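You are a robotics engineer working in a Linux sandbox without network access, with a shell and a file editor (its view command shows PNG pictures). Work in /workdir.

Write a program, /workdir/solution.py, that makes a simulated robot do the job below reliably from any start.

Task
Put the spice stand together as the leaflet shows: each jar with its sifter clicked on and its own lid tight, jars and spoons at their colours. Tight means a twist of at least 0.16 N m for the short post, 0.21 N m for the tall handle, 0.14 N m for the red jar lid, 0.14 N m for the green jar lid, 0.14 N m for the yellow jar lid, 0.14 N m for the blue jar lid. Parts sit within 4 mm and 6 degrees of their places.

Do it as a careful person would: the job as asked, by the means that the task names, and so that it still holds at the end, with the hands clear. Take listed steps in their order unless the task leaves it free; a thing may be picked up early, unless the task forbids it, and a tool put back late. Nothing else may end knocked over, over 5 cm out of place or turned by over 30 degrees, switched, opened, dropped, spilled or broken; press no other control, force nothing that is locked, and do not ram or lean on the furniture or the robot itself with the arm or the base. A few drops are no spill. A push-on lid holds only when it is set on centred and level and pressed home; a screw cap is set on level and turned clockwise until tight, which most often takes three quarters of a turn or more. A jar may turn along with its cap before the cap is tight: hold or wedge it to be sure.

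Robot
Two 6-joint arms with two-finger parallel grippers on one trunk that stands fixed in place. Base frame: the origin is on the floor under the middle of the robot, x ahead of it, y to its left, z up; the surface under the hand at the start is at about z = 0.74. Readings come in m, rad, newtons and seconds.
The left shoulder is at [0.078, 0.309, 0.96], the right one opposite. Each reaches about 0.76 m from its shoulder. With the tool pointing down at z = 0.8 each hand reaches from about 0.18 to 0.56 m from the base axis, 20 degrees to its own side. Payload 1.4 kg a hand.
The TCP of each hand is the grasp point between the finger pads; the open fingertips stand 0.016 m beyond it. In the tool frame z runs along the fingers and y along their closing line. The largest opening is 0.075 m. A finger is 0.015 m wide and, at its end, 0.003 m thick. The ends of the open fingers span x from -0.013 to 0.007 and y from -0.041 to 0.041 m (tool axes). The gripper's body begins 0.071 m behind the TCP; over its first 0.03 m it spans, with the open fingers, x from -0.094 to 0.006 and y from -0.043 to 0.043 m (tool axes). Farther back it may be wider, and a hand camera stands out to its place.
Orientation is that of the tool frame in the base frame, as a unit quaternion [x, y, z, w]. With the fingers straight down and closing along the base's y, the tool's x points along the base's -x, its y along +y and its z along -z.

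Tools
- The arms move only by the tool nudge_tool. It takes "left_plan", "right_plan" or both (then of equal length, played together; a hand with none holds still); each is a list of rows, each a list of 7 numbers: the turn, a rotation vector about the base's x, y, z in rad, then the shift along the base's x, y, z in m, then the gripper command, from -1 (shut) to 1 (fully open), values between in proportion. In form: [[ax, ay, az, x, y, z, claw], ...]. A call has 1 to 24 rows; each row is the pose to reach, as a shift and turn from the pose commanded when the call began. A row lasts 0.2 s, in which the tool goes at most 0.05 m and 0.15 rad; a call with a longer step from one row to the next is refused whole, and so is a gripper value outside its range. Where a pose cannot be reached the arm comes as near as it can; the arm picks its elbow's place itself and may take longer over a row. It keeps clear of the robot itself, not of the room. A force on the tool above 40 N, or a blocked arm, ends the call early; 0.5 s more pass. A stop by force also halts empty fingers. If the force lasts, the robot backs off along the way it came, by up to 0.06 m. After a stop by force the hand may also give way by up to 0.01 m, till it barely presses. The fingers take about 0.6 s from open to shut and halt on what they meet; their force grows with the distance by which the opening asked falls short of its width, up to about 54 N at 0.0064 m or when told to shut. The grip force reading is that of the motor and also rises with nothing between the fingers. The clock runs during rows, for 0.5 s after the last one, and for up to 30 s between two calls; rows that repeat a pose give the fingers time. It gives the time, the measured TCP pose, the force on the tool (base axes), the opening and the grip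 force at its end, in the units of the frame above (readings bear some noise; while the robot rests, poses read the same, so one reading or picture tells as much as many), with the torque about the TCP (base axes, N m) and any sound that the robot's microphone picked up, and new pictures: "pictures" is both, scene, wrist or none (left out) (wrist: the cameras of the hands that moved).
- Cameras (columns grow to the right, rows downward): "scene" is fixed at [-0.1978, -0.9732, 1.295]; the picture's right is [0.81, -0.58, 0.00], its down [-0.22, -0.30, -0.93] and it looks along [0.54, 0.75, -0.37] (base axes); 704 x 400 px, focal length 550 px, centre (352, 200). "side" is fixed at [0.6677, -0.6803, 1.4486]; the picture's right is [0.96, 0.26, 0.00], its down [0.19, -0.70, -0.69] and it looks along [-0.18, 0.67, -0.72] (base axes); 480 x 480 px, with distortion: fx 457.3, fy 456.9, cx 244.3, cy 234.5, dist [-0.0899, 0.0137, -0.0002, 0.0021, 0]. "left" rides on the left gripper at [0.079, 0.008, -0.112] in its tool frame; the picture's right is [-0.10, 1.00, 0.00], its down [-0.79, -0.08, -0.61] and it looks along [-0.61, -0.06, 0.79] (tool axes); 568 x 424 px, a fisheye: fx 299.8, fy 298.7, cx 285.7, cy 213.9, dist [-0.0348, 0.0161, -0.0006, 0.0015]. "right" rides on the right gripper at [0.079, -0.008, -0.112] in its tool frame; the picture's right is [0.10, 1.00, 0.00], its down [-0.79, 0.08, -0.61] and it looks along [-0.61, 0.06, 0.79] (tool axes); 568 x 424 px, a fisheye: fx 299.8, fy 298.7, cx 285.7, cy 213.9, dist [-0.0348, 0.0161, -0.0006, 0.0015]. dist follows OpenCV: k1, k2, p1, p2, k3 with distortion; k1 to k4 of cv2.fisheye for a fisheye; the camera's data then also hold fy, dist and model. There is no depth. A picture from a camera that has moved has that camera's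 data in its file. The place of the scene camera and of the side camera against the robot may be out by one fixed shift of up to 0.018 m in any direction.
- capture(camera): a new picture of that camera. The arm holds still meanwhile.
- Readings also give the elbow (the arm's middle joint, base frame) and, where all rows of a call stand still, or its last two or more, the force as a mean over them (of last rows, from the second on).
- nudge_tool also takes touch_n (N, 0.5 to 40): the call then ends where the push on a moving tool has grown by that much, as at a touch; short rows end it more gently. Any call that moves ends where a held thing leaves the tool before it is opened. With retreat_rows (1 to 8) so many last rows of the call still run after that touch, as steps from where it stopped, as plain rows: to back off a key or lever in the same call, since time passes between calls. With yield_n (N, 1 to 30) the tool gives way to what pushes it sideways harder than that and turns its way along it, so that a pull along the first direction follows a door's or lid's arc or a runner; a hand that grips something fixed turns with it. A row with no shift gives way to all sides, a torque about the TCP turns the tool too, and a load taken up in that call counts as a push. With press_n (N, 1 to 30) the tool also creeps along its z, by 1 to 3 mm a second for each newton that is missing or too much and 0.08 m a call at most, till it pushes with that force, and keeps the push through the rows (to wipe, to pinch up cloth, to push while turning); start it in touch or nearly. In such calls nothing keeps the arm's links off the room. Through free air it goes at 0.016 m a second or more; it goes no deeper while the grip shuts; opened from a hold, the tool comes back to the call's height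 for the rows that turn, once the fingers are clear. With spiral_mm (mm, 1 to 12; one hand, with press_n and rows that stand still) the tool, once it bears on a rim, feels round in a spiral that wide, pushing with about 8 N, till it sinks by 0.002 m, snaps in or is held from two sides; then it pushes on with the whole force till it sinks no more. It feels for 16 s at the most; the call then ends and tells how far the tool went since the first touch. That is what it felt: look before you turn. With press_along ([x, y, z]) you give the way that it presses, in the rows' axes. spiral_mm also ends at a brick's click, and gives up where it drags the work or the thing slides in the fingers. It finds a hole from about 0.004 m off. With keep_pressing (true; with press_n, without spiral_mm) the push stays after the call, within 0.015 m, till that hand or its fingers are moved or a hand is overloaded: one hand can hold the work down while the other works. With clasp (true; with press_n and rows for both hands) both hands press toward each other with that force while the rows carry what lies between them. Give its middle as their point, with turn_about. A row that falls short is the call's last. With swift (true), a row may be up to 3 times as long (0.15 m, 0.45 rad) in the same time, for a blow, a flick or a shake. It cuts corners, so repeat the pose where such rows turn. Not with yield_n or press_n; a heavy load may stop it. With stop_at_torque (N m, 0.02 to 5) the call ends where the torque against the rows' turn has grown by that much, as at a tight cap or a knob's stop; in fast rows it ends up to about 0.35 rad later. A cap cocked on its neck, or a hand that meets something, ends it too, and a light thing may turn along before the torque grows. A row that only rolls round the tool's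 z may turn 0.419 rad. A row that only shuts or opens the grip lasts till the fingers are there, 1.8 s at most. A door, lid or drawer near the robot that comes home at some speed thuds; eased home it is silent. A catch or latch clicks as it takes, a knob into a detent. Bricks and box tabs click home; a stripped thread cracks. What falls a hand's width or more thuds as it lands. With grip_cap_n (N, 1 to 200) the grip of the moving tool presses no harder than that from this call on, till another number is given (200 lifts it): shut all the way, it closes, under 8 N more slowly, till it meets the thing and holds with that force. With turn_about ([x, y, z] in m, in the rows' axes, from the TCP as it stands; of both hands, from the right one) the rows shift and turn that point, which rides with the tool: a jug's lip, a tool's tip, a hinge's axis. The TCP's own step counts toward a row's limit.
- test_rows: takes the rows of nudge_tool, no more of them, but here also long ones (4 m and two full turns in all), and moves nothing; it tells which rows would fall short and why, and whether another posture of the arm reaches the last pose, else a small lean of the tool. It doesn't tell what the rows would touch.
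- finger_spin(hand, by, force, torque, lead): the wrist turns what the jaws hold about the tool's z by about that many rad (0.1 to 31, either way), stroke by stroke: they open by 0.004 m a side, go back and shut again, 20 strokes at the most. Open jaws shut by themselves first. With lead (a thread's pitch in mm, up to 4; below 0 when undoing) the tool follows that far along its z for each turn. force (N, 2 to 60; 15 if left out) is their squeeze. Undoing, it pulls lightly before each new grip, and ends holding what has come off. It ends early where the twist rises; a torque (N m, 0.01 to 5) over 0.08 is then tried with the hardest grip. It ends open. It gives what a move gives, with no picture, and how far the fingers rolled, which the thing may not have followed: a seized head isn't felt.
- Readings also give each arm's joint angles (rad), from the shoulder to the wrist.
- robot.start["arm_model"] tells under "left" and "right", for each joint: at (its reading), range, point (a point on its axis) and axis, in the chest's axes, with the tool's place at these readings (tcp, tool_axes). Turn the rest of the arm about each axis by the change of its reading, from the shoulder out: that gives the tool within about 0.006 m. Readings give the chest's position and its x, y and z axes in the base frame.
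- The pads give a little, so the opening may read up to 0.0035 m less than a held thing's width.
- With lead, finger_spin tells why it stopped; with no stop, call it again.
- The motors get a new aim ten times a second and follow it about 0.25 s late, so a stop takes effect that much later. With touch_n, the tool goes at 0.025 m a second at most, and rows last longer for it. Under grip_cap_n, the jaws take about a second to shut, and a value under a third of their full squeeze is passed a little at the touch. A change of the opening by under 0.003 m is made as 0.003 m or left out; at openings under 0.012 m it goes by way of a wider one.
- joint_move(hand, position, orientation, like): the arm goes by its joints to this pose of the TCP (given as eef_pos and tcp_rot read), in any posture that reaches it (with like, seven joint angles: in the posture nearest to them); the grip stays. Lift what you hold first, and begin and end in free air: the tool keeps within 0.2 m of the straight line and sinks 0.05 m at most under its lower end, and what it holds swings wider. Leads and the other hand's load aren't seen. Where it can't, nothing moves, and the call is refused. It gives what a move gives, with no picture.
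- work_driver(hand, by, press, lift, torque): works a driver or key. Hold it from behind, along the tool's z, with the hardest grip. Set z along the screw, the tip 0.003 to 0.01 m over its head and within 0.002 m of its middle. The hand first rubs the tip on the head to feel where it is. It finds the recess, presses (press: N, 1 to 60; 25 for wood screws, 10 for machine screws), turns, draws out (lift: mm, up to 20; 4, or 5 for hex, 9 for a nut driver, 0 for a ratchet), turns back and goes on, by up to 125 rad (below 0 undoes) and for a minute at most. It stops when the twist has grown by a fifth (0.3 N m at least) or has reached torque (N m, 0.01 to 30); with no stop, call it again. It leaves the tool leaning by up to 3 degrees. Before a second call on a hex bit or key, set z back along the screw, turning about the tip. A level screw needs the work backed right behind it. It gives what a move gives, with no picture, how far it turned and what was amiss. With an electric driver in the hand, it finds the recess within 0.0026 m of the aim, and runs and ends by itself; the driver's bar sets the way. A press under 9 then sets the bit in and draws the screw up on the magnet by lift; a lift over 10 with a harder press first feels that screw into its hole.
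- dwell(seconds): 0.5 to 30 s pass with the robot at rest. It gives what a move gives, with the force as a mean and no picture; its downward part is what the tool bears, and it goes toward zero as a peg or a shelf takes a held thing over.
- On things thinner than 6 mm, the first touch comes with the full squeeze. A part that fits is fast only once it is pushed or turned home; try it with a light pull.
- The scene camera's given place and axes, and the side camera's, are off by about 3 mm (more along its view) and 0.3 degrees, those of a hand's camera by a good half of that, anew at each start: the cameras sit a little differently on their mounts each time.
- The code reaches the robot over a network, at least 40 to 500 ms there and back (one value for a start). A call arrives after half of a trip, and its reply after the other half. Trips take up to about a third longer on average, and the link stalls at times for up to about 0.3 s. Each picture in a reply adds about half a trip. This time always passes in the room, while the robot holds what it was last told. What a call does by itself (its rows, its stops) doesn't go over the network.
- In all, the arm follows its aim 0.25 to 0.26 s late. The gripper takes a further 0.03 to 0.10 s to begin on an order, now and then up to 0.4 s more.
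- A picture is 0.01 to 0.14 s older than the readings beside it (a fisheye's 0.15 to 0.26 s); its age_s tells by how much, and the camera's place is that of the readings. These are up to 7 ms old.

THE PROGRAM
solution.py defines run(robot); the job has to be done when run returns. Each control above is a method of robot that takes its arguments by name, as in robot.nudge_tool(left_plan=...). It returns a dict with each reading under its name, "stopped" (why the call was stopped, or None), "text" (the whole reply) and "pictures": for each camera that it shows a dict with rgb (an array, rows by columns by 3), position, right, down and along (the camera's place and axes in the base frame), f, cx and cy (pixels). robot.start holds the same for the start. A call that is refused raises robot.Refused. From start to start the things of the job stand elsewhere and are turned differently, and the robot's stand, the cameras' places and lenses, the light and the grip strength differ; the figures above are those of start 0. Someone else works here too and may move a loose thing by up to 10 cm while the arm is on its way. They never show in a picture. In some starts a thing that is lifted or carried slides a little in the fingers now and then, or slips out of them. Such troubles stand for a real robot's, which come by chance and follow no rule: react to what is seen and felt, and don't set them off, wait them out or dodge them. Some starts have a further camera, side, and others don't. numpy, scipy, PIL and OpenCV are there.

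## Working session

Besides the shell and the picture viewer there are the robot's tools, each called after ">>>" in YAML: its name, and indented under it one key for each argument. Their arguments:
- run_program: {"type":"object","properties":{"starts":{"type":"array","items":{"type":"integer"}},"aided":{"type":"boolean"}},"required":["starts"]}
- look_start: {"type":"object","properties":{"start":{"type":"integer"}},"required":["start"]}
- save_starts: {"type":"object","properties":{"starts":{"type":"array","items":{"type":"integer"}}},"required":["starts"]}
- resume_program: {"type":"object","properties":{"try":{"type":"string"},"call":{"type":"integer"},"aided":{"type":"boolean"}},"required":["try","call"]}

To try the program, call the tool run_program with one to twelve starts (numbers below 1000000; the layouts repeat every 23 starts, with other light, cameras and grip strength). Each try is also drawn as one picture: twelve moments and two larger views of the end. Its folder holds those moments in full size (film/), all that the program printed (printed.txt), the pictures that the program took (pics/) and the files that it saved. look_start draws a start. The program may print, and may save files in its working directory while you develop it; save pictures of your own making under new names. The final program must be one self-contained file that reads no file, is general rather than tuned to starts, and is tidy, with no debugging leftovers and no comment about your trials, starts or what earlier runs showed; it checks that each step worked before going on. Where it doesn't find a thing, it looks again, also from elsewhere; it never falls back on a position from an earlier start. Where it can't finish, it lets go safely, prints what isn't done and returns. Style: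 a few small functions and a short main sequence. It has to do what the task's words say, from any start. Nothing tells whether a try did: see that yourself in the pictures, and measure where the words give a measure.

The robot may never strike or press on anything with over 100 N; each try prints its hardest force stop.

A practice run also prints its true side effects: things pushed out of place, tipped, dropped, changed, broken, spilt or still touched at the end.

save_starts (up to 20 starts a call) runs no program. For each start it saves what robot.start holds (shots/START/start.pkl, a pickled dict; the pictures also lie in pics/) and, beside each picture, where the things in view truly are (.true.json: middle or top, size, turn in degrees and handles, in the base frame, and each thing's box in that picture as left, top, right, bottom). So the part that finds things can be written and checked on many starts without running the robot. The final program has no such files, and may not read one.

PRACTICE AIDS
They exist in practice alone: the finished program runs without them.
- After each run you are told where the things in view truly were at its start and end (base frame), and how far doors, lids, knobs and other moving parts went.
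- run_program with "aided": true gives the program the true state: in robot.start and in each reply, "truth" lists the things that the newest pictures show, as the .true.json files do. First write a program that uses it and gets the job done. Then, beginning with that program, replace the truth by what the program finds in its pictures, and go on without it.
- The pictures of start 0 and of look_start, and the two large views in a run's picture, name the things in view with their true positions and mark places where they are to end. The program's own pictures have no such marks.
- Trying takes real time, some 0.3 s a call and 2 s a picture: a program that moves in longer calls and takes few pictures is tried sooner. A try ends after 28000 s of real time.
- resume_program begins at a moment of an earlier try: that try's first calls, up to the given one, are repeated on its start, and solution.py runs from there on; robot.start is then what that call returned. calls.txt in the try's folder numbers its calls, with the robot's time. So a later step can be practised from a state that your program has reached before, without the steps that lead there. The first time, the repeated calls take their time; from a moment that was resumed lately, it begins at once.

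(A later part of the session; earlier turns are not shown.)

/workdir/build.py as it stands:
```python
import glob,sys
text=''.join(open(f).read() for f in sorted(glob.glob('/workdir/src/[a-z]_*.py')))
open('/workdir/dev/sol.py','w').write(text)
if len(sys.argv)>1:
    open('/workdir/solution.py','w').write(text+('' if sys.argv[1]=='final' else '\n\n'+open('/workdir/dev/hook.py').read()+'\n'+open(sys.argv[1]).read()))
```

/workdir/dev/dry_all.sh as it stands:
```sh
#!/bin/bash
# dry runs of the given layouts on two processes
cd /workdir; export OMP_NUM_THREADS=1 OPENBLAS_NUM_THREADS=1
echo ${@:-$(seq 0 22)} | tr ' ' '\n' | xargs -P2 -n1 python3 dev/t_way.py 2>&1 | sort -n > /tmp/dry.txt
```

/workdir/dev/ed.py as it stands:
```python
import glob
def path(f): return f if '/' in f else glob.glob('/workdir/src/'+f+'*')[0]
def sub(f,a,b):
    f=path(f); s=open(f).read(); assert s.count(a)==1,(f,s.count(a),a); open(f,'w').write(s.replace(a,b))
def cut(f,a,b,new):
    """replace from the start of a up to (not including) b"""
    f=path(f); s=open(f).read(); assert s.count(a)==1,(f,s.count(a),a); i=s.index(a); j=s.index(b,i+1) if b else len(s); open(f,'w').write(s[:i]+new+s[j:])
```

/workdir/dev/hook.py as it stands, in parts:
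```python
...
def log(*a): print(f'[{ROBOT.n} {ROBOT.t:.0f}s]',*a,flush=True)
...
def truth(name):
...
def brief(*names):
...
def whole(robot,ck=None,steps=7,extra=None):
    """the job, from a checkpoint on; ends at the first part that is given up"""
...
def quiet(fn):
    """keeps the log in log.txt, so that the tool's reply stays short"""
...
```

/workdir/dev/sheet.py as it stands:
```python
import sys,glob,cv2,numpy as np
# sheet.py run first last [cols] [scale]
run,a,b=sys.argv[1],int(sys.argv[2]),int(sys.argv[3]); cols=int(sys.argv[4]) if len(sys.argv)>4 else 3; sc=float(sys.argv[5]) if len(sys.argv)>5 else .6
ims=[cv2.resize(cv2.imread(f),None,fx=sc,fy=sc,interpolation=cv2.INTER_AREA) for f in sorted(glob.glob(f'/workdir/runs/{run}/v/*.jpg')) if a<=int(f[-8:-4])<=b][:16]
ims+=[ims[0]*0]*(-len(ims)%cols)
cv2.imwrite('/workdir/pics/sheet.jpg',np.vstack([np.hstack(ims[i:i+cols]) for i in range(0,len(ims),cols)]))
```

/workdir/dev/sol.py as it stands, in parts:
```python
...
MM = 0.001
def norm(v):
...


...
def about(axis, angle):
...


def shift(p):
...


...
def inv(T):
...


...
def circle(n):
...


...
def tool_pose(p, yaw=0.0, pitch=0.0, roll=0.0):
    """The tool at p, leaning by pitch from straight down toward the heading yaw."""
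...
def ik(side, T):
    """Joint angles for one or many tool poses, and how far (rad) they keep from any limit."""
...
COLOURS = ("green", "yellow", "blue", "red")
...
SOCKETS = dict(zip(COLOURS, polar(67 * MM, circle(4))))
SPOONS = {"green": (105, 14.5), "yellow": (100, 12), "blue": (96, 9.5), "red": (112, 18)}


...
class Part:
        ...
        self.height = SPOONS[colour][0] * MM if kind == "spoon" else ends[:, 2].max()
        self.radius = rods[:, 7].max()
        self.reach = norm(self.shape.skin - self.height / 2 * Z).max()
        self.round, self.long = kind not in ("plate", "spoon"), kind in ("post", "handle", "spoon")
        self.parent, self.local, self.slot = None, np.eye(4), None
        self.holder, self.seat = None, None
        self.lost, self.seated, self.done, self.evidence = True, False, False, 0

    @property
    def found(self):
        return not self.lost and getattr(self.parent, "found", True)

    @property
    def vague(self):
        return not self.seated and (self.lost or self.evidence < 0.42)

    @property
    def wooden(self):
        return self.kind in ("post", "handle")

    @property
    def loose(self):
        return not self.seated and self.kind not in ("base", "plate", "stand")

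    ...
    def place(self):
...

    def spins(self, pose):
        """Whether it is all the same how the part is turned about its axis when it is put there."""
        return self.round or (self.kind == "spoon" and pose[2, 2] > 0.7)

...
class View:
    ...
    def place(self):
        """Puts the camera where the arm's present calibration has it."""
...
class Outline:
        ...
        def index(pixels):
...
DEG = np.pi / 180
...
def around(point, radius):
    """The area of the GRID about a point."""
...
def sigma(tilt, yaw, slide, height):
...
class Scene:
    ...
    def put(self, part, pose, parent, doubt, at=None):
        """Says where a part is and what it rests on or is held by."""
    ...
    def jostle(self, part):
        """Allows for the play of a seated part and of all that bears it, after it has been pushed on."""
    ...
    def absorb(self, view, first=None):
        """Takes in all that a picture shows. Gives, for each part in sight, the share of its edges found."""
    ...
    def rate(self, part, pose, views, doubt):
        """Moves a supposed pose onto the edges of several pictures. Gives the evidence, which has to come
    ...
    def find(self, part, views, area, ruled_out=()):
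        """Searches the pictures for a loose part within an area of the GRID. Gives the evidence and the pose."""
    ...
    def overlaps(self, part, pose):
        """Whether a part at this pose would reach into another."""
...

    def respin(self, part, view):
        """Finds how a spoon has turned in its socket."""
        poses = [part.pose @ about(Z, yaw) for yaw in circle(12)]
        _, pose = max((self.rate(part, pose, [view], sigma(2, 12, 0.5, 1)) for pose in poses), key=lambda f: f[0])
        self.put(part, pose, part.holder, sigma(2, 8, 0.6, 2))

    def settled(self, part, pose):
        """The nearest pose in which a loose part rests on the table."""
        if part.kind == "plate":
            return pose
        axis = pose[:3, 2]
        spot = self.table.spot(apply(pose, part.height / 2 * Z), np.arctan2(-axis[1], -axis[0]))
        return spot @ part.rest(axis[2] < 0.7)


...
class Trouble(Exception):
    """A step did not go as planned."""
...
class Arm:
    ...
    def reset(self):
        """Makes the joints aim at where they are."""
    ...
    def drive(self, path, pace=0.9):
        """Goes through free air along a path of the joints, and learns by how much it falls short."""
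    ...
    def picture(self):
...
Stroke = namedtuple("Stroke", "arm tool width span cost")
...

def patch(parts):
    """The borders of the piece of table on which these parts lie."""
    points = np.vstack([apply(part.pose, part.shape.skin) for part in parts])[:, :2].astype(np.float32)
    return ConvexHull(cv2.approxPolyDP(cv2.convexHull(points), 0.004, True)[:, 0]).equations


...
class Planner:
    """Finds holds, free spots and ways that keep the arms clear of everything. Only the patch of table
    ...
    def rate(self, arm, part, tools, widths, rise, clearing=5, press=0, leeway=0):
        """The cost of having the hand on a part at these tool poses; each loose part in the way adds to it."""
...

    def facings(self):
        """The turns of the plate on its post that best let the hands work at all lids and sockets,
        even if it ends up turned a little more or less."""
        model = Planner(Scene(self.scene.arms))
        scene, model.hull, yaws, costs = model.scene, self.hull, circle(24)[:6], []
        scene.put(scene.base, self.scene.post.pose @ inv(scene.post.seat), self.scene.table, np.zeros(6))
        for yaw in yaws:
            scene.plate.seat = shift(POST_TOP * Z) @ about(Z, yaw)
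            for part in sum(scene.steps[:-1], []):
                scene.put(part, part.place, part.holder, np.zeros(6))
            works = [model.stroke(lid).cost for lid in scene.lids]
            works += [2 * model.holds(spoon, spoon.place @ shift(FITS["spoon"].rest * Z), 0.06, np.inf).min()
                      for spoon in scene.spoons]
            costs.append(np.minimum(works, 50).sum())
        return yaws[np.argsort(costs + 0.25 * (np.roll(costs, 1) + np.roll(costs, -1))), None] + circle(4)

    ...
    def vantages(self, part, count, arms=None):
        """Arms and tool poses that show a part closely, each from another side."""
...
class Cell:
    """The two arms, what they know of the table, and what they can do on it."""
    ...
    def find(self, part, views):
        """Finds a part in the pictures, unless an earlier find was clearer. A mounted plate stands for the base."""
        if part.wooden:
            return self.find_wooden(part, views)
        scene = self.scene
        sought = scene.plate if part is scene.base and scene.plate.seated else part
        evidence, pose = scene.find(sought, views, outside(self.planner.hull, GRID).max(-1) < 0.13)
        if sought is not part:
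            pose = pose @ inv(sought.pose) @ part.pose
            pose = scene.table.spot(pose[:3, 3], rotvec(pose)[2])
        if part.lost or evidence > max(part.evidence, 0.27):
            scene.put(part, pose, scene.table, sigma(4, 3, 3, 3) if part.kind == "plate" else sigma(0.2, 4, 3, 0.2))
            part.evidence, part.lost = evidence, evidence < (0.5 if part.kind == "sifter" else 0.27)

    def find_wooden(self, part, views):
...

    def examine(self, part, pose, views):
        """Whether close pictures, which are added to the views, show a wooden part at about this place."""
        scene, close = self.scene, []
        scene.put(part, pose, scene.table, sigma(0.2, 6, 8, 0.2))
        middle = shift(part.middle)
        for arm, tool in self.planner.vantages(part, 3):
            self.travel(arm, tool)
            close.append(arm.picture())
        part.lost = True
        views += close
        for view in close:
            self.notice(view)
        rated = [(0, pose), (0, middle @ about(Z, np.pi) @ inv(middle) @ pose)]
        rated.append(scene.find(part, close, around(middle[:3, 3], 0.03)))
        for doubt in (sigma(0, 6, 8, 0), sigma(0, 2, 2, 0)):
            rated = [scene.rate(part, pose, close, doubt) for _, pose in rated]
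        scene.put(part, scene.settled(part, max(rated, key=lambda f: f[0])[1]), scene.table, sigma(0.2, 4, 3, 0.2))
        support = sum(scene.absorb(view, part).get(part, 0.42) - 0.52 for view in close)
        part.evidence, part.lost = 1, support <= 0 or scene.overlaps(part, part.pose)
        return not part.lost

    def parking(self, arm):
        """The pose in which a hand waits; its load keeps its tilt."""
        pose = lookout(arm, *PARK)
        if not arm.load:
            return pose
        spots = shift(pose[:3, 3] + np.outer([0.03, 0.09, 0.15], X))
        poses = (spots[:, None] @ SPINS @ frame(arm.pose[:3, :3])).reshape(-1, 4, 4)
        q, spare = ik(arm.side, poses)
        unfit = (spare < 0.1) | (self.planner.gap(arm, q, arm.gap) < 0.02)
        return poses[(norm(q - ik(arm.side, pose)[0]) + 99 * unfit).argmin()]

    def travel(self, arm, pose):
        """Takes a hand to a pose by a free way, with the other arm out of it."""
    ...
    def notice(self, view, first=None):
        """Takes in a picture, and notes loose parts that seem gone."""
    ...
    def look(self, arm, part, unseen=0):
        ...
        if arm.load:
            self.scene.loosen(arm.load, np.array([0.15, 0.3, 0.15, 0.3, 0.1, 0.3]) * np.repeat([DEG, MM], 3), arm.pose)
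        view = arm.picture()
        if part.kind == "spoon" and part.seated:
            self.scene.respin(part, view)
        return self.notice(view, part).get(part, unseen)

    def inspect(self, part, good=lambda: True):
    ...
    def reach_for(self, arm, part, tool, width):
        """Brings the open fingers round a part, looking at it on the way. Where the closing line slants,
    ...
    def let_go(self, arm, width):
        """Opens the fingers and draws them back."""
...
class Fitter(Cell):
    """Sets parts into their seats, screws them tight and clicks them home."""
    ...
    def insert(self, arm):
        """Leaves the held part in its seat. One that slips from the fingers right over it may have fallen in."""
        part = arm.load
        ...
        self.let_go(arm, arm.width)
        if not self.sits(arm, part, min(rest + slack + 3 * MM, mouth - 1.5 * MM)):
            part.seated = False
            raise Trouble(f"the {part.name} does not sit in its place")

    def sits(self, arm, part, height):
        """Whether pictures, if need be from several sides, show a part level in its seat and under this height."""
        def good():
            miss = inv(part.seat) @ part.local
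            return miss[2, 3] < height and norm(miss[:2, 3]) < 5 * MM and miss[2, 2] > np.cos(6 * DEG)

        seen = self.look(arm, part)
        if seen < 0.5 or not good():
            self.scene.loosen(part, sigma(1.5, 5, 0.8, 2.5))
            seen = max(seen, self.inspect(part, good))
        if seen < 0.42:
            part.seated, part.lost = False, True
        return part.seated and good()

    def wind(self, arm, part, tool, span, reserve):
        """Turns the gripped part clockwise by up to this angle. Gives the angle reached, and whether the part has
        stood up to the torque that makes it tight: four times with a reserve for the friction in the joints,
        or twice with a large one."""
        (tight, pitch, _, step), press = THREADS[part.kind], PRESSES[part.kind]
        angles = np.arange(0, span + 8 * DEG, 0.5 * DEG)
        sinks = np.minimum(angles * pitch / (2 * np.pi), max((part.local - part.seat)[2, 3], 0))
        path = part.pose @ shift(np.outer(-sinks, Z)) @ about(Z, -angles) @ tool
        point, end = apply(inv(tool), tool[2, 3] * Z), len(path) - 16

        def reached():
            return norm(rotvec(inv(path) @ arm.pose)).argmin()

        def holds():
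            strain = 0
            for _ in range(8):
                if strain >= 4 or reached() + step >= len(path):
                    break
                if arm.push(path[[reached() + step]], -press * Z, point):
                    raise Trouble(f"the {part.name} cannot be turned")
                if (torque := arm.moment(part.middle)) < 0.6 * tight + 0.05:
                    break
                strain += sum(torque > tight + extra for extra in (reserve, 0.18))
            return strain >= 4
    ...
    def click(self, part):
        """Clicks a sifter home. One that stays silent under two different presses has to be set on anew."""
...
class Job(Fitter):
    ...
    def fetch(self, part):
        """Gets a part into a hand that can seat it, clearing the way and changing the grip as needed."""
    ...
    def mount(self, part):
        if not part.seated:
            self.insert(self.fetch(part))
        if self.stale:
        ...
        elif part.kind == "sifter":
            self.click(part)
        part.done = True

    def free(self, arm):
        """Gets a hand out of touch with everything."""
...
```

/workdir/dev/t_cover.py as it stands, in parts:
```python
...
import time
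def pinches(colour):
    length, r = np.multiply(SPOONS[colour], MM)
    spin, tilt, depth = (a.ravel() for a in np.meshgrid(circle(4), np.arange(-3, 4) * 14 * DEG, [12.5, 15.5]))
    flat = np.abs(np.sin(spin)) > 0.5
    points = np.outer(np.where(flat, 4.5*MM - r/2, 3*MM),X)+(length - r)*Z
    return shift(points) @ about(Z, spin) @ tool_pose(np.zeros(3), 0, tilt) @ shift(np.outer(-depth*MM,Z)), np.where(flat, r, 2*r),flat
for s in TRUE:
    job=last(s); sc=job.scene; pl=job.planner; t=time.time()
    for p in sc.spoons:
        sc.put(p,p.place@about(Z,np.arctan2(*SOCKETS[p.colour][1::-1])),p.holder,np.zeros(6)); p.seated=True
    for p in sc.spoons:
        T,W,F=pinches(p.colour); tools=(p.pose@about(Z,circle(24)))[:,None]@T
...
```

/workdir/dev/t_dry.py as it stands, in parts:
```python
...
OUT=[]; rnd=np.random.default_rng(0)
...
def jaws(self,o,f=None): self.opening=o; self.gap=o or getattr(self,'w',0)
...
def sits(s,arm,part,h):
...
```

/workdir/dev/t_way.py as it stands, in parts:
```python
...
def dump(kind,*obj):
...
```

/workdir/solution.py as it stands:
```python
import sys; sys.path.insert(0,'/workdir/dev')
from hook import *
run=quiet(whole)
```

```bash
cd /workdir; python3 - <<'E'
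import sys; sys.path.insert(0,'dev')
from ed import *
# parts
sub('b_','''SPOONS = {"green": (105, 14.5), "yellow": (100, 12), "blue": (96, 9.5), "red": (112, 18)}
''','''SPOONS = {"green": (105, 14.5), "yellow": (100, 12), "blue": (96, 9.5), "red": (112, 18)}   # length, bowl's radius
''')
sub('b_','''    def spins(self, pose):
        """Whether it is all the same how the part is turned about its axis when it is put there."""
''','''    @property
    def skew(self):
        """The angle by which a spoon has to turn in its socket for its bowl to open outward."""
        return np.angle(complex(*self.seat[:2, 3]) / complex(*self.local[:2, 0]))

    def spins(self, pose):
        """Whether the part can be put there however it is turned about its axis."""
''')
# scene
cut('d_','    def respin(self, part, view):','    def settled(','''    def best_fit(self, part, poses, views, doubts):
        """Moves supposed poses onto the edges of the pictures, in ever smaller steps. Gives the likeliest."""
        for doubt in doubts:
            evidence, poses = zip(*(self.rate(part, pose, views, doubt) for pose in poses))
        return poses[np.argmax(evidence)]

''')
# planner
sub('f_','''def patch(parts):''','''@cache
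def pinches(colour):
    """Tool poses, in a spoon's frame, that take its bowl from above by its depth or its width, and their openings."""
    length, r = np.multiply(SPOONS[colour], MM)
    spin, tilt, depth = (a.ravel() for a in np.meshgrid(circle(4), np.arange(-3, 4) * 14 * DEG, [12.5, 15.5]))
    flat = np.abs(np.sin(spin)) > 0.5
    points = np.outer(np.where(flat, 4.5 * MM - r / 2, 3 * MM), X) + (length - r) * Z
    return tool_pose(points, spin, tilt) @ shift(np.outer(-depth * MM, Z)), np.where(flat, r, 2 * r)


def patch(parts):''')
sub('f_','''    def facings(self):''','''    def swivel(self, part):
        """The hold that best turns a spoon outward in its socket, and the angle by which it can turn it."""
        tools, widths = pinches(part.colour)
        angles = np.linspace(0, part.skew, int(abs(part.skew) / (12 * DEG)) + 2)
        upright = shift(part.place[:3, 3]) @ about(Z, np.angle(complex(*part.pose[:2, 0])))
        poses = ((upright @ about(Z, angles))[:, None] @ tools).reshape(-1, 4, 4)
        costs = np.array([self.rate(arm, part, poses, np.tile(widths, len(angles)), 0.005, np.inf, 0, MM)
                          for arm in self.scene.arms]).reshape(2, len(angles), -1)
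        left = np.abs(angles - part.skew)[:, None]
        total = np.maximum.accumulate(costs, 1) + 3 * (left > 0) + 2 * left + 4 * (1 + tools[:, 2, 2])
        total[:, 0] = np.inf
        total += self.whim * self.random.random((2, 1, len(tools)))
        k, step, grip = np.unravel_index(total.argmin(), total.shape)
        return Stroke(self.scene.arms[k], tools[grip], widths[grip], angles[step], total.min())

    def facings(self):''')
# hands
cut('g_','    def examine(self, part, pose, views):','    def parking(','''    def close_views(self, part):
        """Pictures of a part from three sides. They are taken in for all else, while this part counts as lost."""
        views = []
        for arm, tool in self.planner.vantages(part, 3):
            self.travel(arm, tool)
            views.append(arm.picture())
        part.lost = True
        for view in views:
            self.notice(view)
        return views

    def examine(self, part, pose, views):
        """Whether close pictures, which are added to the views, show a wooden part at about this place."""
        scene = self.scene
        scene.put(part, pose, scene.table, sigma(0.2, 6, 8, 0.2))
        middle, close = shift(part.middle), self.close_views(part)
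        views += close
        poses = [pose, middle @ about(Z, np.pi) @ inv(middle) @ pose,
                 scene.find(part, close, around(middle[:3, 3], 0.03))[1]]
        pose = scene.best_fit(part, poses, close, (sigma(0, 6, 8, 0), sigma(0, 2, 2, 0)))
        scene.put(part, scene.settled(part, pose), scene.table, sigma(0.2, 4, 3, 0.2))
        support = sum(scene.absorb(view, part).get(part, 0.42) - 0.52 for view in close)
        part.evidence, part.lost = 1, support <= 0 or scene.overlaps(part, part.pose)
        return not part.lost

''')
sub('g_','''        view = arm.picture()
        if part.kind == "spoon" and part.seated:
            self.scene.respin(part, view)
        return self.notice(view, part).get(part, unseen)
''','''        return self.notice(arm.picture(), part).get(part, unseen)
''')
sub('g_','''        if part.lost or evidence > max(part.evidence, 0.27):
            scene.put(part, pose, scene.table, sigma(4, 3, 3, 3) if part.kind == "plate" else sigma(0.2, 4, 3, 0.2))
            part.evidence, part.lost = evidence, evidence < (0.5 if part.kind == "sifter" else 0.27)
''','''        if evidence > max(part.evidence * (not part.lost), 0.27) or (part.lost and not part.socketed):
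            scene.put(part, pose, scene.table, sigma(4, 3, 3, 3) if part.kind == "plate" else sigma(0.2, 4, 3, 0.2))
            part.evidence, part.lost = evidence, evidence < (0.5 if part.kind == "sifter" else 0.27)
''')
sub('b_','''    @property
    def loose(self):''','''    @property
    def socketed(self):
        """Whether it is a spoon that was last known to be in its socket."""
        return self.kind == "spoon" and self.parent is self.holder

    @property
    def loose(self):''')
# job
sub('h_','''        if not self.sits(arm, part, min(rest + slack + 3 * MM, mouth - 1.5 * MM)):''',
'''        if not (part.socketed or self.sits(arm, part, min(rest + slack + 3 * MM, mouth - 1.5 * MM))):''')
sub('h_','''        part.seated = False
        raise Trouble(f"the {part.name} does not click")
''','''        part.seated = False
        raise Trouble(f"the {part.name} does not click")

    def stands(self, part):
        """Whether pictures from several sides show a spoon upright in its socket. They tell how it is turned."""
        scene, doubt = self.scene, sigma(2, 6, 0.5, 1.5)
        scene.jostle(part)
        views = self.close_views(part)
        pose = scene.best_fit(part, part.place @ about(Z, circle(12)), views, (sigma(2, 12, 0.5, 1), doubt / 2))
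        scene.put(part, pose, part.holder, doubt)
        support = sum(scene.absorb(view, part).get(part, 0.5) - 0.5 for view in views)
        miss = inv(part.seat) @ part.local
        part.seated = support > 0 and miss[2, 3] < 4 * MM and miss[2, 2] > np.cos(6 * DEG)
        part.lost = not part.seated
        return part.seated

    def swivel(self, part):
        """Takes a spoon lightly by its bowl and turns it outward, as far as one stroke goes."""
        arm, tool, width, span, cost = self.planner.swivel(part)
        if cost == np.inf:
            raise Trouble(f"no hand can turn the {part.name}")
        before = part.skew
        self.reach_for(arm, part, tool, width)
        arm.jaws(0, 6)
        if abs(arm.gap - width) > 4.5 * MM:
            raise Trouble(f"the {part.name} is not gripped well")
        span += np.angle(np.exp(1j * (part.skew - before)))
        turns = part.place @ about(Z, np.linspace(0, span, int(abs(span) / (6 * DEG)) + 2)) @ inv(part.place)
        arm.drive(ik(arm.side, turns @ arm.pose)[0], 0.7)
        self.scene.put(part, turns[-1] @ part.pose, part.holder, sigma(2, 6, 0.5, 1))
        self.let_go(arm, width)

    def face(self, part):
        """Turns a spoon in its socket till its bowl is seen to open outward."""
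        for _ in range(6):
            if not self.stands(part):
                self.stale = True
                raise Trouble(f"the {part.name} does not stand in its socket")
            if abs(part.skew) < 3 * DEG:
                return
            self.swivel(part)
        raise Trouble(f"the {part.name} does not face outward")
''')
sub('h_','''        if not part.seated:
            self.insert(self.fetch(part))''','''        if not (part.seated or part.socketed):
            self.insert(self.fetch(part))''')
sub('h_','''            self.click(part)
        part.done = True''','''            self.click(part)
        elif part.kind == "spoon":
            self.face(part)
        part.done = True''')
E
python3 build.py; grep -n "respin" dev/*.py src/*.py; cat dev/t_dry.py
```

```text
"""the whole job on a kinematic stand-in, without pictures. Arguments: layouts (truth scenes) or checkpoints"""
import sys,time,pickle; sys.path[:0]=['/workdir/dev','/workdir']
import sol
from t_plan import *
OUT=[]; rnd=np.random.default_rng(0)
sol.DRAG=np.zeros(6); sol.BACKLASH=np.full(6,1e-9); sol.print=lambda *a: OUT.append('!!'+str(a[0]).replace('the ',''))
def send(self,aims,openings=None,pictures='none',**o):
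    aims=np.clip(aims,*LIMITS.T); self.q=self.aim=aims[-1]
    if openings: self.opening=openings[-1]
    if own_gap(self.side,*arm_balls(self.side,aims,self.opening)).min()<-.003: OUT.append('BODY')
Arm.send=send; Arm.reset=lambda s:None
_push=Arm.push
def push(self,poses,forces,*a,**k):
    _push(self,poses,forces,*a,**k); self.q=self.aim=np.clip(ik(self.side,poses[-1])[0]-self.offset(self.q),*LIMITS.T); self.snapped|=bool(np.min(forces)<-26); self.n=getattr(self,'n',0)+1
Arm.push=push; Arm.force=np.zeros(3); Arm.moment=lambda s,a:.5*(s.n>4)
def jaws(self,o,f=None): self.opening=o; self.gap=o or getattr(self,'w',0)
Arm.jaws=jaws
_reach=Cell.reach_for
def reach(self,arm,part,tool,width): arm.w=width; arm.n=0; _reach(self,arm,part,tool,width)
Cell.reach_for=reach
def look(self,arm,part,unseen=0): self.fresh.add(part); return 1.
Cell.look=look
def search(self):
    self.stale=False; self.tour()
    for p in self.scene.all: p.evidence=1
Cell.search=search; Arm.picture=lambda s:None
_pick=Cell.pick
def pick(self,m):
    _pick(self,m); a=m.arm; a.load.local=twist(rnd.normal(size=6)*[.005,.025,.005,.0007,0,.0007])@a.load.local
Cell.pick=pick
Fitter.probe=lambda s,arm,over,sp: arm.glide(over(FITS[arm.load.kind].rest*Z)) or True
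def sits(s,arm,part,h):
    if h==3*MM: part.local=part.seat.copy()
    return True
Fitter.sits=sits
def desc(m,last=False): return '%s:%s PULL p%.0f'%(m.arm.hand[0],m.part.name,np.degrees(np.arccos(-(m.part.pose@m.tool)[2,2]))) if m.grip is None else describe(m,last)+('%s'%m.goal[:2,3].round(2) if m.part.kind=='base' else '')
_carry=Cell.carry_out
def carry(self,m): OUT.append(desc(m)); _carry(self,m)
Cell.carry_out=carry
_next=Job.next_move
def nxt(self,part):
    m,last=_next(self,part)
    if last and V and (m.part.pose@m.tool)[2,2]>-.75: OUT.append(desc(m,True))
    return m,last
Job.next_move=nxt
_stroke=Planner.stroke
def stroke(self,part,*a):
    s=_stroke(self,part,*a)
    if part.seated and not a: OUT.append('(%s%.0f/%.0f)'%(s.arm.hand[0],s.span/DEG,np.arccos(min(1,-s.tool[2,2]))/DEG))
    return s
Planner.stroke=stroke
V=False
def dry(s):
    global rnd; OUT.clear(); t0=time.time()
    if s.isdigit():
        rnd=np.random.default_rng(int(s)); job=truth_job(int(s)%23,(1,int(s)//23%2))
        for a in job.arms: a.error[:6]=rnd.normal(size=6)*ARM_SPREAD[:6]
    else:
        job=pickle.load(open(f'/workdir/runs/{s}.pkl','rb'))[0]; job.fresh=set()
    job.robot=type('R',(),{'Refused':ZeroDivisionError}); job.stale=False
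    for a in job.arms: a.bias*=0
    for p in job.scene.all: p.evidence=1; p.shape=Shape(p.kind,p.colour); p.done|=p.lost and p.kind in('sifter','spoon')
    if not job.scene.post.seated: job.attempt(job.berth)
    for step in job.scene.steps:
        OUT.append("|")
        if not all(p.done for p in step) and not job.complete(step): break
    job.attempt(job.park)
    out=[o for k,o in enumerate(OUT) if k==0 or o!=OUT[k-1]]
    print(s,*out,'MISSING' if (m:=[p.name for st in job.scene.steps for p in st if not p.done]) else '',*m,'%.0fs'%(time.time()-t0),flush=True)
if __name__=='__main__':
    for s in sys.argv[1:]: dry(s)
```

```bash
cd /workdir; cat >> dev/hook.py <<'E'

def true_skew(part):
    t,p=truth(part.colour+' measuring'),truth('holder plate')
    return 'true %.0f tilt %s'%((p[0]['yaw']+180+90*COLOURS.index(part.colour)-t[0]['yaw']+180)%360-180,t[0]['tilt']) if t and p else ''
_close=Cell.close_views
def close_views(self,part):
    views=_close(self,part)
    if part.kind=='spoon':
        rb=self.robot; self.robot=None; keep=[(a.robot,a.reply) for a in self.arms]
        for a in self.arms: a.robot=a.reply=None
        pickle.dump((self,part,views,true_skew(part)),open('sp_%04d.pkl'%ROBOT.n,'wb'))
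        for a,(r,p) in zip(self.arms,keep): a.robot,a.reply=r,p
        self.robot=rb
    return views
Cell.close_views=close_views
_stands=Fitter.stands
def stands(self,part):
    ok=_stands(self,part); m=inv(part.seat)@part.local
    log('STANDS',part.name,m[:3,3]*1e3,'tilt %.1f skew %.1f'%(np.degrees(np.arccos(min(1,m[2,2]))),part.skew/DEG),true_skew(part),'' if ok else 'BAD'); return ok
Fitter.stands=stands
_swivel=Planner.swivel
def swivel(self,part):
    s=_swivel(self,part); log('SWIVEL',part.name,s.arm.hand,'width %.0f span %.0f tilt %.0f cost %.1f'%(s.width*1e3,s.span/DEG,np.degrees(np.arccos(min(1,-s.tool[2,2]))),s.cost)); return s
Planner.swivel=swivel
_let_go=Cell.let_go
def let_go(self,arm,width):
    _let_go(self,arm,width)
    for p in self.scene.spoons:
        if p.socketed and not p.done and norm(p.middle-arm.pose[:3,3])<.13: log('  let go',p.name,'skew %.1f'%(p.skew/DEG))
Cell.let_go=let_go
E
python3 - <<'E'
import sys; sys.path.insert(0,'/workdir/dev')
from ed import *
sub('/workdir/dev/t_dry.py','Fitter.sits=sits\n','''Fitter.sits=sits
def stands(s,part):
    part.local=part.seat@about(Z,np.angle(complex(*part.local[:2,0]))); return True
Fitter.stands=stands
_swivel=Planner.swivel
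def swivel(self,part):
    s=_swivel(self,part); OUT.append('{%s%.0f of %.0f w%.0f t%.0f}'%(s.arm.hand[0],s.span/DEG,part.skew/DEG,s.width*1e3,np.arccos(min(1,-s.tool[2,2]))/DEG)); return s
Planner.swivel=swivel
''')
E
timeout 550 dev/dry_all.sh 1 2 3 4 5 6 7 8 9 10 >/dev/null 2>&1; sed 's/.*| //' /tmp/dry.txt; ls runs/049_start132/ck* | tail -5; grep -n "MOUNT.*spoon" runs/049_start132/log.txt
```

```text
{r45 of 45 w18 t14} {r-30 of -30 w14 t0} l:yellow spoon h58 t-90 p2>ly {r75 of 75 w12 t14} {l-30 of -30 w10 t28}  55s
{r-30 of -30 w12 t14} {l-45 of -45 w18 t28} {r30 of 30 w14 t14} l:blue spoon h58 t-90 p15 i15>ly {r45 of 45 w10 t14}  56s
{l15 of 15 w18 t14} l:yellow spoon h58 t90 p2>ly {r15 of 15 w24 t14} {r60 of 60 w14 t14} {r-45 of -45 w19 t14}  39s
{l-45 of -45 w12 t14} {r45 of 45 w18 t28} ~3/0.0s {l-30 of -30 w14 t14} {l-45 of -45 w10 t14}  75s
{l15 of 15 w12 t14} BODY(mount>insert>let_go>glide>drive,-4) {r60 of 60 w10 t14} {r30 of 30 w18 t14} {l-60 of -60 w14 t28}  58s
{l-60 of -60 w12 t28} {r45 of 45 w14 t14} r:red spoon h58 t62 p27 i15>ly {l-60 of -60 w18 t14} {l30 of 30 w10 t14}  59s
r:yellow spoon h58 t90 p2>ly {l30 of 30 w12 t14} ~3/0.1s ~5/0.8s {r30 of 30 w18 t28} {l-30 of -30 w14 t14} l:blue spoon h58 t-90 p15 i15>ly {l-30 of -30 w10 t14}  73s
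{r60 of 60 w12 t14} {r-45 of -45 w14 t14} {r30 of 30 w18 t14} {l-60 of -60 w10 t28}  39s
{r30 of 30 w18 t14} {l-60 of -60 w10 t28} {r-30 of -30 w14 t0} {r60 of 60 w12 t14}  51s
{l-60 of -60 w12 t28} {r30 of 30 w14 t14} {r60 of 60 w18 t14} {r30 of 30 w10 t14}  44s
runs/049_start132/ck_1199.pkl
runs/049_start132/ck_1325.pkl
runs/049_start132/ck_1368.pkl
runs/049_start132/ck_1405.pkl
runs/049_start132/ck_1441.pkl
845:[1325 2898s] MOUNT green spoon real 3971 cpu 129 pics 495 moves 3259 MB 254
874:[1368 2983s] MOUNT red spoon real 4086 cpu 132 pics 516 moves 3351 MB 254
897:[1405 3061s] MOUNT yellow spoon real 4209 cpu 134 pics 535 moves 3452 MB 254
925:[1441 3141s] MOUNT blue spoon real 4351 cpu 136 pics 552 moves 3575 MB 254
```

```bash
cd /workdir; cat > solution.py <<'E'
import sys; sys.path.insert(0,'/workdir/dev')
from hook import *
def redo(job):
    for p in job.scene.spoons: p.done=False
    for a in job.arms: a.reset()
    log(brief('spoon','plate','lid','handle'))
run=quiet(lambda robot: whole(robot,'049_start132/ck_1441',extra=redo))
E
```

```text
(no output)
```

>>> resume_program:
  try: "049_start132"
  call: 1441
  aided: true

```text
start 132: the program ran to its end; ended at 3575 s after 156 calls; force stops 0; side effects: none; picture: runs/051_start132/film.png
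truly, at the start (base frame, m): spice stand base middle [0.386, -0.095, 0.754], turned -4.0 degrees; holder plate middle [0.605, 0.106, 0.763], turned -84.0 degrees; paprika spice jar middle [0.341, -0.229, 0.785], turned -17.0 degrees; red measuring spoon middle [0.323, 0.153, 0.746], turned -168.0 degrees; sage spice jar middle [0.439, -0.23, 0.785], turned -68.0 degrees; green measuring spoon middle [0.388, 0.157, 0.746], turned 178.0 degrees; mustard spice jar middle [0.519, -0.214, 0.785], turned -99.0 degrees; yellow measuring spoon middle [0.438, 0.158, 0.745], turned 178.0 degrees; allspice spice jar middle [0.644, -0.266, 0.785], turned -134.0 degrees; blue measuring spoon middle [0.48, 0.165, 0.745], turned 177.0 degrees; short post middle [0.598, -0.053, 0.753], turned -95.0 degrees; tall handle middle [0.634, -0.151, 0.753], turned 19.0 degrees; white sifter middle [0.319, 0.036, 0.744], turned 90.0 degrees; red jar lid middle [0.522, -0.282, 0.75], turned 90.0 degrees; white sifter middle [0.401, 0.062, 0.744], turned 89.0 degrees; green jar lid middle [0.567, -0.348, 0.75], turned 168.0 degrees
truly, at the end (base frame, m): spice stand base middle [0.379, -0.093, 0.754], turned -33.0 degrees; holder plate middle [0.38, -0.093, 0.807], turned -144.0 degrees; paprika spice jar middle [0.37, -0.142, 0.801], turned -17.0 degrees; red measuring spoon middle [0.329, -0.129, 0.812], turned -54.0 degrees; sage spice jar middle [0.428, -0.1, 0.801], turned -134.0 degrees; green measuring spoon middle [0.417, -0.145, 0.809], turned 35.0 degrees; mustard spice jar middle [0.389, -0.043, 0.801], turned 162.0 degrees; yellow measuring spoon middle [0.434, -0.054, 0.806], turned 125.0 degrees; allspice spice jar middle [0.329, -0.083, 0.801], turned 180.0 degrees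; blue measuring spoon middle [0.34, -0.037, 0.804], turned -145.0 degrees; short post middle [0.379, -0.093, 0.786], turned 91.0 degrees; tall handle middle [0.379, -0.093, 0.853], turned 6.0 degrees; white sifter middle [0.329, -0.083, 0.845], turned 35.0 degrees; red jar lid middle [0.37, -0.142, 0.842], turned 71.0 degrees; white sifter middle [0.37, -0.142, 0.845], turned 166.0 degrees; green jar lid middle [0.428, -0.1, 0.842], turned -79.0 degrees
[1597 3575s] END real 4099 cpu 20 pics 61 moves 361 MB 145
```

```bash
cd /workdir; cut -c1-200 runs/051_start132/log.txt
```

```text
[1443 3143s] red measuring spoon [0.323, -0.127] z[0.755, 0.869] yaw 24.0 tilt 4; green measuring spoon [0.42, -0.145] z[0.755, 0.862] yaw -30.0 tilt 4; yellow measuring spoon [0.434, -0.054] z[0.756,
[1443 3143s] MOUNT blue spoon real 3663 cpu 3 pics 0 moves 2 MB 91
[1443 3143s] MOVE l blue spoon h58 t-76 p14 i0 -> up [0.34, -0.02]
[1445 3150s]   look blue spoon 0.95 moved [-0.1 -0.  -0. ] 0.0deg low:
[1447 3153s]   look blue spoon 0.95 moved [-0. -0. -0.] 0.0deg low:
[1449 3157s]   look blue spoon 0.97 moved [-0. -0. -0.] 0.0deg low:
[1450 3159s]   settle 1 [-0.2  0.8 -0.3] bias [-0.6 -0.3 -6.5  1.9  2.5 -1.5] spare 0.41
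[1451 3161s]   grip 10.1 F 32
[1453 3164s]   look blue spoon 0.90 moved [-0.2 -0.4  0.4] 0.0deg low:
[1456 3174s]   look blue spoon 0.97 moved [-0.7 -0.3 -0.3] 0.4deg low: blue lid 0.17
[1458 3177s]   look blue spoon 0.83 moved [-0.2  0.7 -0.7] 0.3deg low: blue lid 0.17
[1460 3180s]   look blue spoon 0.90 moved [-0.2  0.1 -0.1] 0.2deg low: blue lid 0.05
[1461 3181s]   settle 1 [ 0.4  0.6 -2. ] bias [  0.8 -10.6  -3.4   1.7   0.4  -0.2] spare 0.56
[1462 3184s]   push at [-0.9 -1.5 59.3] F [0.0, 0.5, 1.7]
[1463 3186s]   push at [ 0.  -1.4 55.9] F [1.1, -0.5, 3.9]
[1464 3188s]   push at [-0.  -1.3 48.6] F [0.8, -0.7, 2.1]
[1465 3190s]   push at [ 0.1 -1.2 37.5] F [-0.5, -0.6, 3.1]
[1466 3192s]   push at [-0.1 -1.  26.5] F [-1.3, 0.8, 2.3]
[1467 3194s]   push at [-0.1 -0.8 16.4] F [-2.1, 1.5, 3.2]
[1468 3196s]   push at [-0.3 -0.4 14.5] F [-2.5, -0.2, 1.8]
[1469 3198s]   push at [ 0.2 -0.3 13.7] F [-1.3, 0.6, 2.9]
[1470 3199s]   look blue spoon 0.80 moved [-0.4  0.   0.3] 0.2deg low: yellow lid 0.41
[1473 3205s]   let go yellow spoon skew -81.5
[1473 3205s]   let go blue spoon skew 30.6
[1480 3227s]   look blue spoon 0.80 moved [-0.4 -0.4  0.4] 0.3deg low: blue lid 0.19 yellow spoon 0.34
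[1480 3227s]   look blue spoon 0.51 moved [-0.3 -0.3 -0.3] 0.3deg low:
[1480 3227s]   look blue spoon 0.67 moved [0.2 0.2 0. ] 0.1deg low: blue lid 0.26
[1480 3227s] STANDS blue spoon [-0.  -0.8  0.1] tilt 0.2 skew 28.1 true 30 tilt 0 
[1480 3227s] SWIVEL blue spoon right width 10 span 28 tilt 14 cost 0.1
[1482 3235s]   look blue spoon 0.62 moved [0. 0. 0.] 0.1deg low: blue lid 0.10
[1484 3239s]   look blue spoon 0.63 moved [0.1 0.1 0. ] 0.1deg low: blue lid 0.21
[1485 3240s]   settle 1 [-0.3 -0.6  0.6] bias [-3.1 -4.3 -2.  -0.8  0.  -4.4] spare 0.58
[1486 3243s]   grip 8.3 F 23
[1489 3251s]   let go blue spoon skew 0.0
[1489 3251s]   let go red spoon skew -78.4
[1500 3285s]   look blue spoon 0.71 moved [ 0.6 -0.2  0.2] 0.7deg low: blue lid 0.13
[1500 3285s]   look blue spoon 0.86 moved [-1.   0.   0.1] 0.6deg low: blue lid 0.21
[1500 3285s]   look blue spoon 0.63 moved [ 0.   0.  -0.2] 0.2deg low: blue lid 0.29
[1500 3285s] STANDS blue spoon [-0.8 -0.3  0.4] tilt 0.3 skew 1.5 true 0 tilt 0 
[1500 3285s] DONE blue spoon
[1500 3285s] MOUNT red spoon real 3814 cpu 8 pics 24 moves 124 MB 145
[1510 3318s]   look red spoon 0.85 moved [ 0.2 -0.2 -0. ] 0.5deg low: blue lid 0.33
[1510 3318s]   look red spoon 0.79 moved [-0.2  0.3 -0.1] 0.6deg low: blue lid 0.00
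[1510 3318s]   look red spoon 0.83 moved [-0. -0. -0.] 0.1deg low: blue lid 0.17
[1510 3318s] STANDS red spoon [ 0.5 -3.2  0.8] tilt 3.5 skew -77.6 true -79 tilt 4 
[1510 3318s] SWIVEL red spoon right width 18 span -78 tilt 14 cost 0.8
[1514 3331s]   look red spoon 0.73 moved [0.2 0.  0.1] 0.1deg low: blue lid 0.17
[1516 3335s]   look red spoon 0.74 moved [0.1 0.1 0. ] 0.1deg low: blue lid 0.21
[1517 3337s]   settle 1 [-0.8 -0.6 -1.6] bias [ 0.7 -3.8 -4.4  0.8 -0.4 -1.7] spare 0.68
[1518 3339s]   grip 17.5 F 6
[1522 3351s]   let go red spoon skew -0.0
[1534 3389s]   look red spoon 0.53 moved [ 0.3 -0.7 -0.4] 0.7deg low: blue lid 0.17
[1534 3389s]   look red spoon 0.75 moved [-0.5  0.5  0. ] 0.6deg low: blue lid 0.09
[1534 3389s]   look red spoon 0.79 moved [ 0.  -0.1 -0. ] 0.0deg low: blue lid 0.21
[1534 3389s] STANDS red spoon [-1.9 -1.8  0.8] tilt 3.3 skew 0.3 true -1 tilt 3 
[1534 3389s] DONE red spoon
[1534 3389s] MOUNT green spoon real 3913 cpu 12 pics 37 moves 207 MB 145
[1543 3421s]   look green spoon 0.72 moved [1.2 0.7 0.5] 1.4deg low:
[1543 3421s]   look green spoon 0.86 moved [-0.1 -0.  -0.2] 0.5deg low: blue lid 0.21
[1543 3421s]   look green spoon 0.71 moved [ 0.  -0.2 -0.2] 0.2deg low:
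[1543 3421s] STANDS green spoon [ 2.7 -0.4  1. ] tilt 3.5 skew 64.7 true 65 tilt 3 
[1543 3421s] SWIVEL green spoon right width 14 span 65 tilt 14 cost 0.3
[1545 3427s]   look green spoon 0.82 moved [ 0.1  0.1 -0.1] 0.0deg low: yellow spoon 0.42
[1547 3430s]   look green spoon 0.79 moved [ 0.1  0.1 -0.1] 0.0deg low:
[1551 3436s]   settle 4 [0.6 0.7 0.8] bias [-0.2 -7.3  7.  -3.1  0.4  0.2] spare 0.53
[1552 3438s]   grip 13.8 F 7
[1555 3448s]   let go green spoon skew -0.0
[1563 3470s]   look green spoon 0.74 moved [1.1 0.4 0.2] 1.3deg low: blue lid 0.06
[1563 3470s]   look green spoon 0.79 moved [-0.1  0.1  0.1] 0.3deg low: blue lid 0.29
[1563 3470s]   look green spoon 0.82 moved [-0.3 -0.2 -0.1] 0.3deg low:
[1563 3470s] STANDS green spoon [3.1 2.4 0.9] tilt 4.8 skew 1.3 true 1 tilt 4 
[1563 3470s] DONE green spoon
[1563 3470s] MOUNT yellow spoon real 3997 cpu 16 pics 48 moves 275 MB 145
[1574 3507s]   look yellow spoon 0.67 moved [-0.5  0.6 -0.2] 0.9deg low: blue lid 0.29
[1574 3507s]   look yellow spoon 0.77 moved [0.1 0.1 0.3] 0.3deg low: blue lid 0.25
[1574 3507s]   look yellow spoon 0.96 moved [-0.3 -0.2  0.1] 0.2deg low:
[1574 3507s] STANDS yellow spoon [0.1 0.4 0.4] tilt 0.5 skew -57.2 true -57 tilt 0 
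[1574 3507s] SWIVEL yellow spoon left width 12 span -57 tilt 28 cost 0.8
[1576 3516s]   look yellow spoon 0.73 moved [ 0.  0. -0.] 0.0deg low: blue lid 0.12
[1578 3519s]   look yellow spoon -1.00 moved [ 0.1 -0.   0. ] 0.0deg low: blue lid 0.23
[1581 3524s]   settle 3 [-0.2 -0.8  0. ] bias [ 1.   2.2 -6.5 -0.5 -0.9  0.1] spare 0.40
[1582 3526s]   grip 11.0 F 6
[1585 3535s]   let go yellow spoon skew 0.0
[1594 3565s]   look yellow spoon 0.82 moved [ 0.4 -1.4 -0.6] 1.7deg low: blue lid 0.31
[1594 3565s]   look yellow spoon 0.55 moved [ 0.1  0.7 -0. ] 0.8deg low: blue lid 0.09
[1594 3565s]   look yellow spoon 0.77 moved [-0.8 -1.2 -0. ] 0.8deg low:
[1594 3565s] STANDS yellow spoon [1.7 0.3 0.8] tilt 1.8 skew 1.4 true 1 tilt 1 
[1594 3565s] DONE yellow spoon
[1597 3575s] END real 4099 cpu 20 pics 61 moves 361 MB 145
```

```bash
cd /workdir; python3 dev/sheet.py 051_start132 1484 1594 3 0.6; grep -n "blue lid" runs/049_start132/log.txt | tail -32 | cut -c1-150
```

```text
732:[1172 2596s]   look red lid 0.93 moved [-0.2  0.5 -0.1] 0.2deg low: blue lid 0.10
738:[1181 2616s]   look red lid 0.90 moved [-0.1 -0.3  0. ] 0.1deg low: blue lid 0.27
752:[1199 2651s]   look red lid 0.93 moved [-1.2 -0.9 -0.1] 0.2deg low: blue lid 0.14
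764:[1213 2680s]   look green lid 0.85 moved [ 0.2  0.4 -0. ] 0.1deg low: blue lid 0.29
770:[1219 2694s]   look green lid 0.92 moved [0.2 0.2 0.5] 0.0deg low: blue lid 0.25
771:[1223 2700s]   look green lid 0.93 moved [0.5 0.  0.8] 0.3deg low: blue lid 0.17
774:[1225 2706s]   look green lid 0.95 moved [ 0.4 -0.5 -0.3] 0.6deg low: blue lid 0.22
775:[1227 2710s]   look green lid 0.95 moved [ 0.1  0.1 -0. ] 0.4deg low: blue lid 0.17
782:[1239 2735s]   look green lid 0.88 moved [0.3 0.5 0.2] 0.3deg low: blue lid 0.21
794:[1256 2766s]   look green lid 0.90 moved [ 0.5  0.8 -0.1] 0.2deg low: blue lid 0.21
806:[1274 2798s]   look green lid 0.88 moved [-0.   0.2 -0.2] 0.2deg low: blue lid 0.22
818:[1289 2825s]   look green lid 0.88 moved [ 0.2  0.6 -0.1] 0.0deg low: blue lid 0.17
830:[1306 2856s]   look green lid 0.83 moved [-0.5 -1.7  0.2] 0.1deg low: blue lid 0.17
835:[1314 2876s]   look green lid 0.90 moved [-0.7  0.   0.3] 0.1deg low: blue lid 0.10
842:[1325 2898s]   look green lid 0.93 moved [ 0.7  2.6 -0.4] 0.3deg low: blue lid 0.19
857:[1347 2946s]   look green spoon 0.72 moved [ 0.3 -1.   1.4] 0.7deg low: blue lid 0.28
858:[1349 2949s]   look green spoon 0.52 moved [-0.3 -0.3  0.5] 0.3deg low: blue lid 0.22
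859:[1351 2952s]   look green spoon 0.66 moved [-0.3 -0.3  0. ] 0.2deg low: blue lid 0.19
870:[1364 2976s]   look green spoon 0.52 moved [-0.2  0.1  0.5] 0.4deg low: blue lid 0.24
871:[1368 2983s]   look green spoon 0.72 moved [0.1 0.9 1.1] 1.2deg low: blue lid 0.26
883:[1386 3028s]   look red spoon 0.71 moved [1.6 2.9 1. ] 1.7deg low: blue lid 0.18
884:[1388 3031s]   look red spoon 0.72 moved [-0.2 -0.4  0.1] 0.1deg low: blue lid 0.11
893:[1401 3054s]   look red spoon 0.72 moved [-0.1 -0.  -0.1] 0.1deg low: blue lid 0.13
894:[1405 3061s]   look red spoon 0.71 moved [-0.5  1.1  0.5] 0.9deg low: blue lid 0.15
905:[1419 3095s]   look yellow spoon 0.90 moved [-1.9 -0.7 -0.5] 0.5deg low: blue lid 0.25
906:[1421 3098s]   look yellow spoon 0.87 moved [-0.  -0.   0.5] 0.1deg low: blue lid 0.28
907:[1423 3101s]   look yellow spoon 0.91 moved [ 0.3  0.8 -0. ] 0.2deg low: blue lid 0.32
922:[1441 3141s]   look yellow spoon 0.78 moved [-0.8  1.2  0.4] 1.4deg low: blue lid 0.22 green jar 0.42
933:[1454 3171s]   look blue spoon 0.87 moved [-0.8 -1.4 -0.3] 0.7deg low: blue lid 0.17
934:[1456 3174s]   look blue spoon 0.90 moved [-0.1  0.7 -0.8] 0.6deg low: blue lid 0.27
935:[1458 3177s]   look blue spoon 0.77 moved [-0.3 -0.2  0.1] 0.2deg low: blue lid 0.16
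960:[1488 3252s]   look blue spoon 0.77 moved [-0.2  0.2 -0.5] 0.2deg low: blue lid 0.18
```

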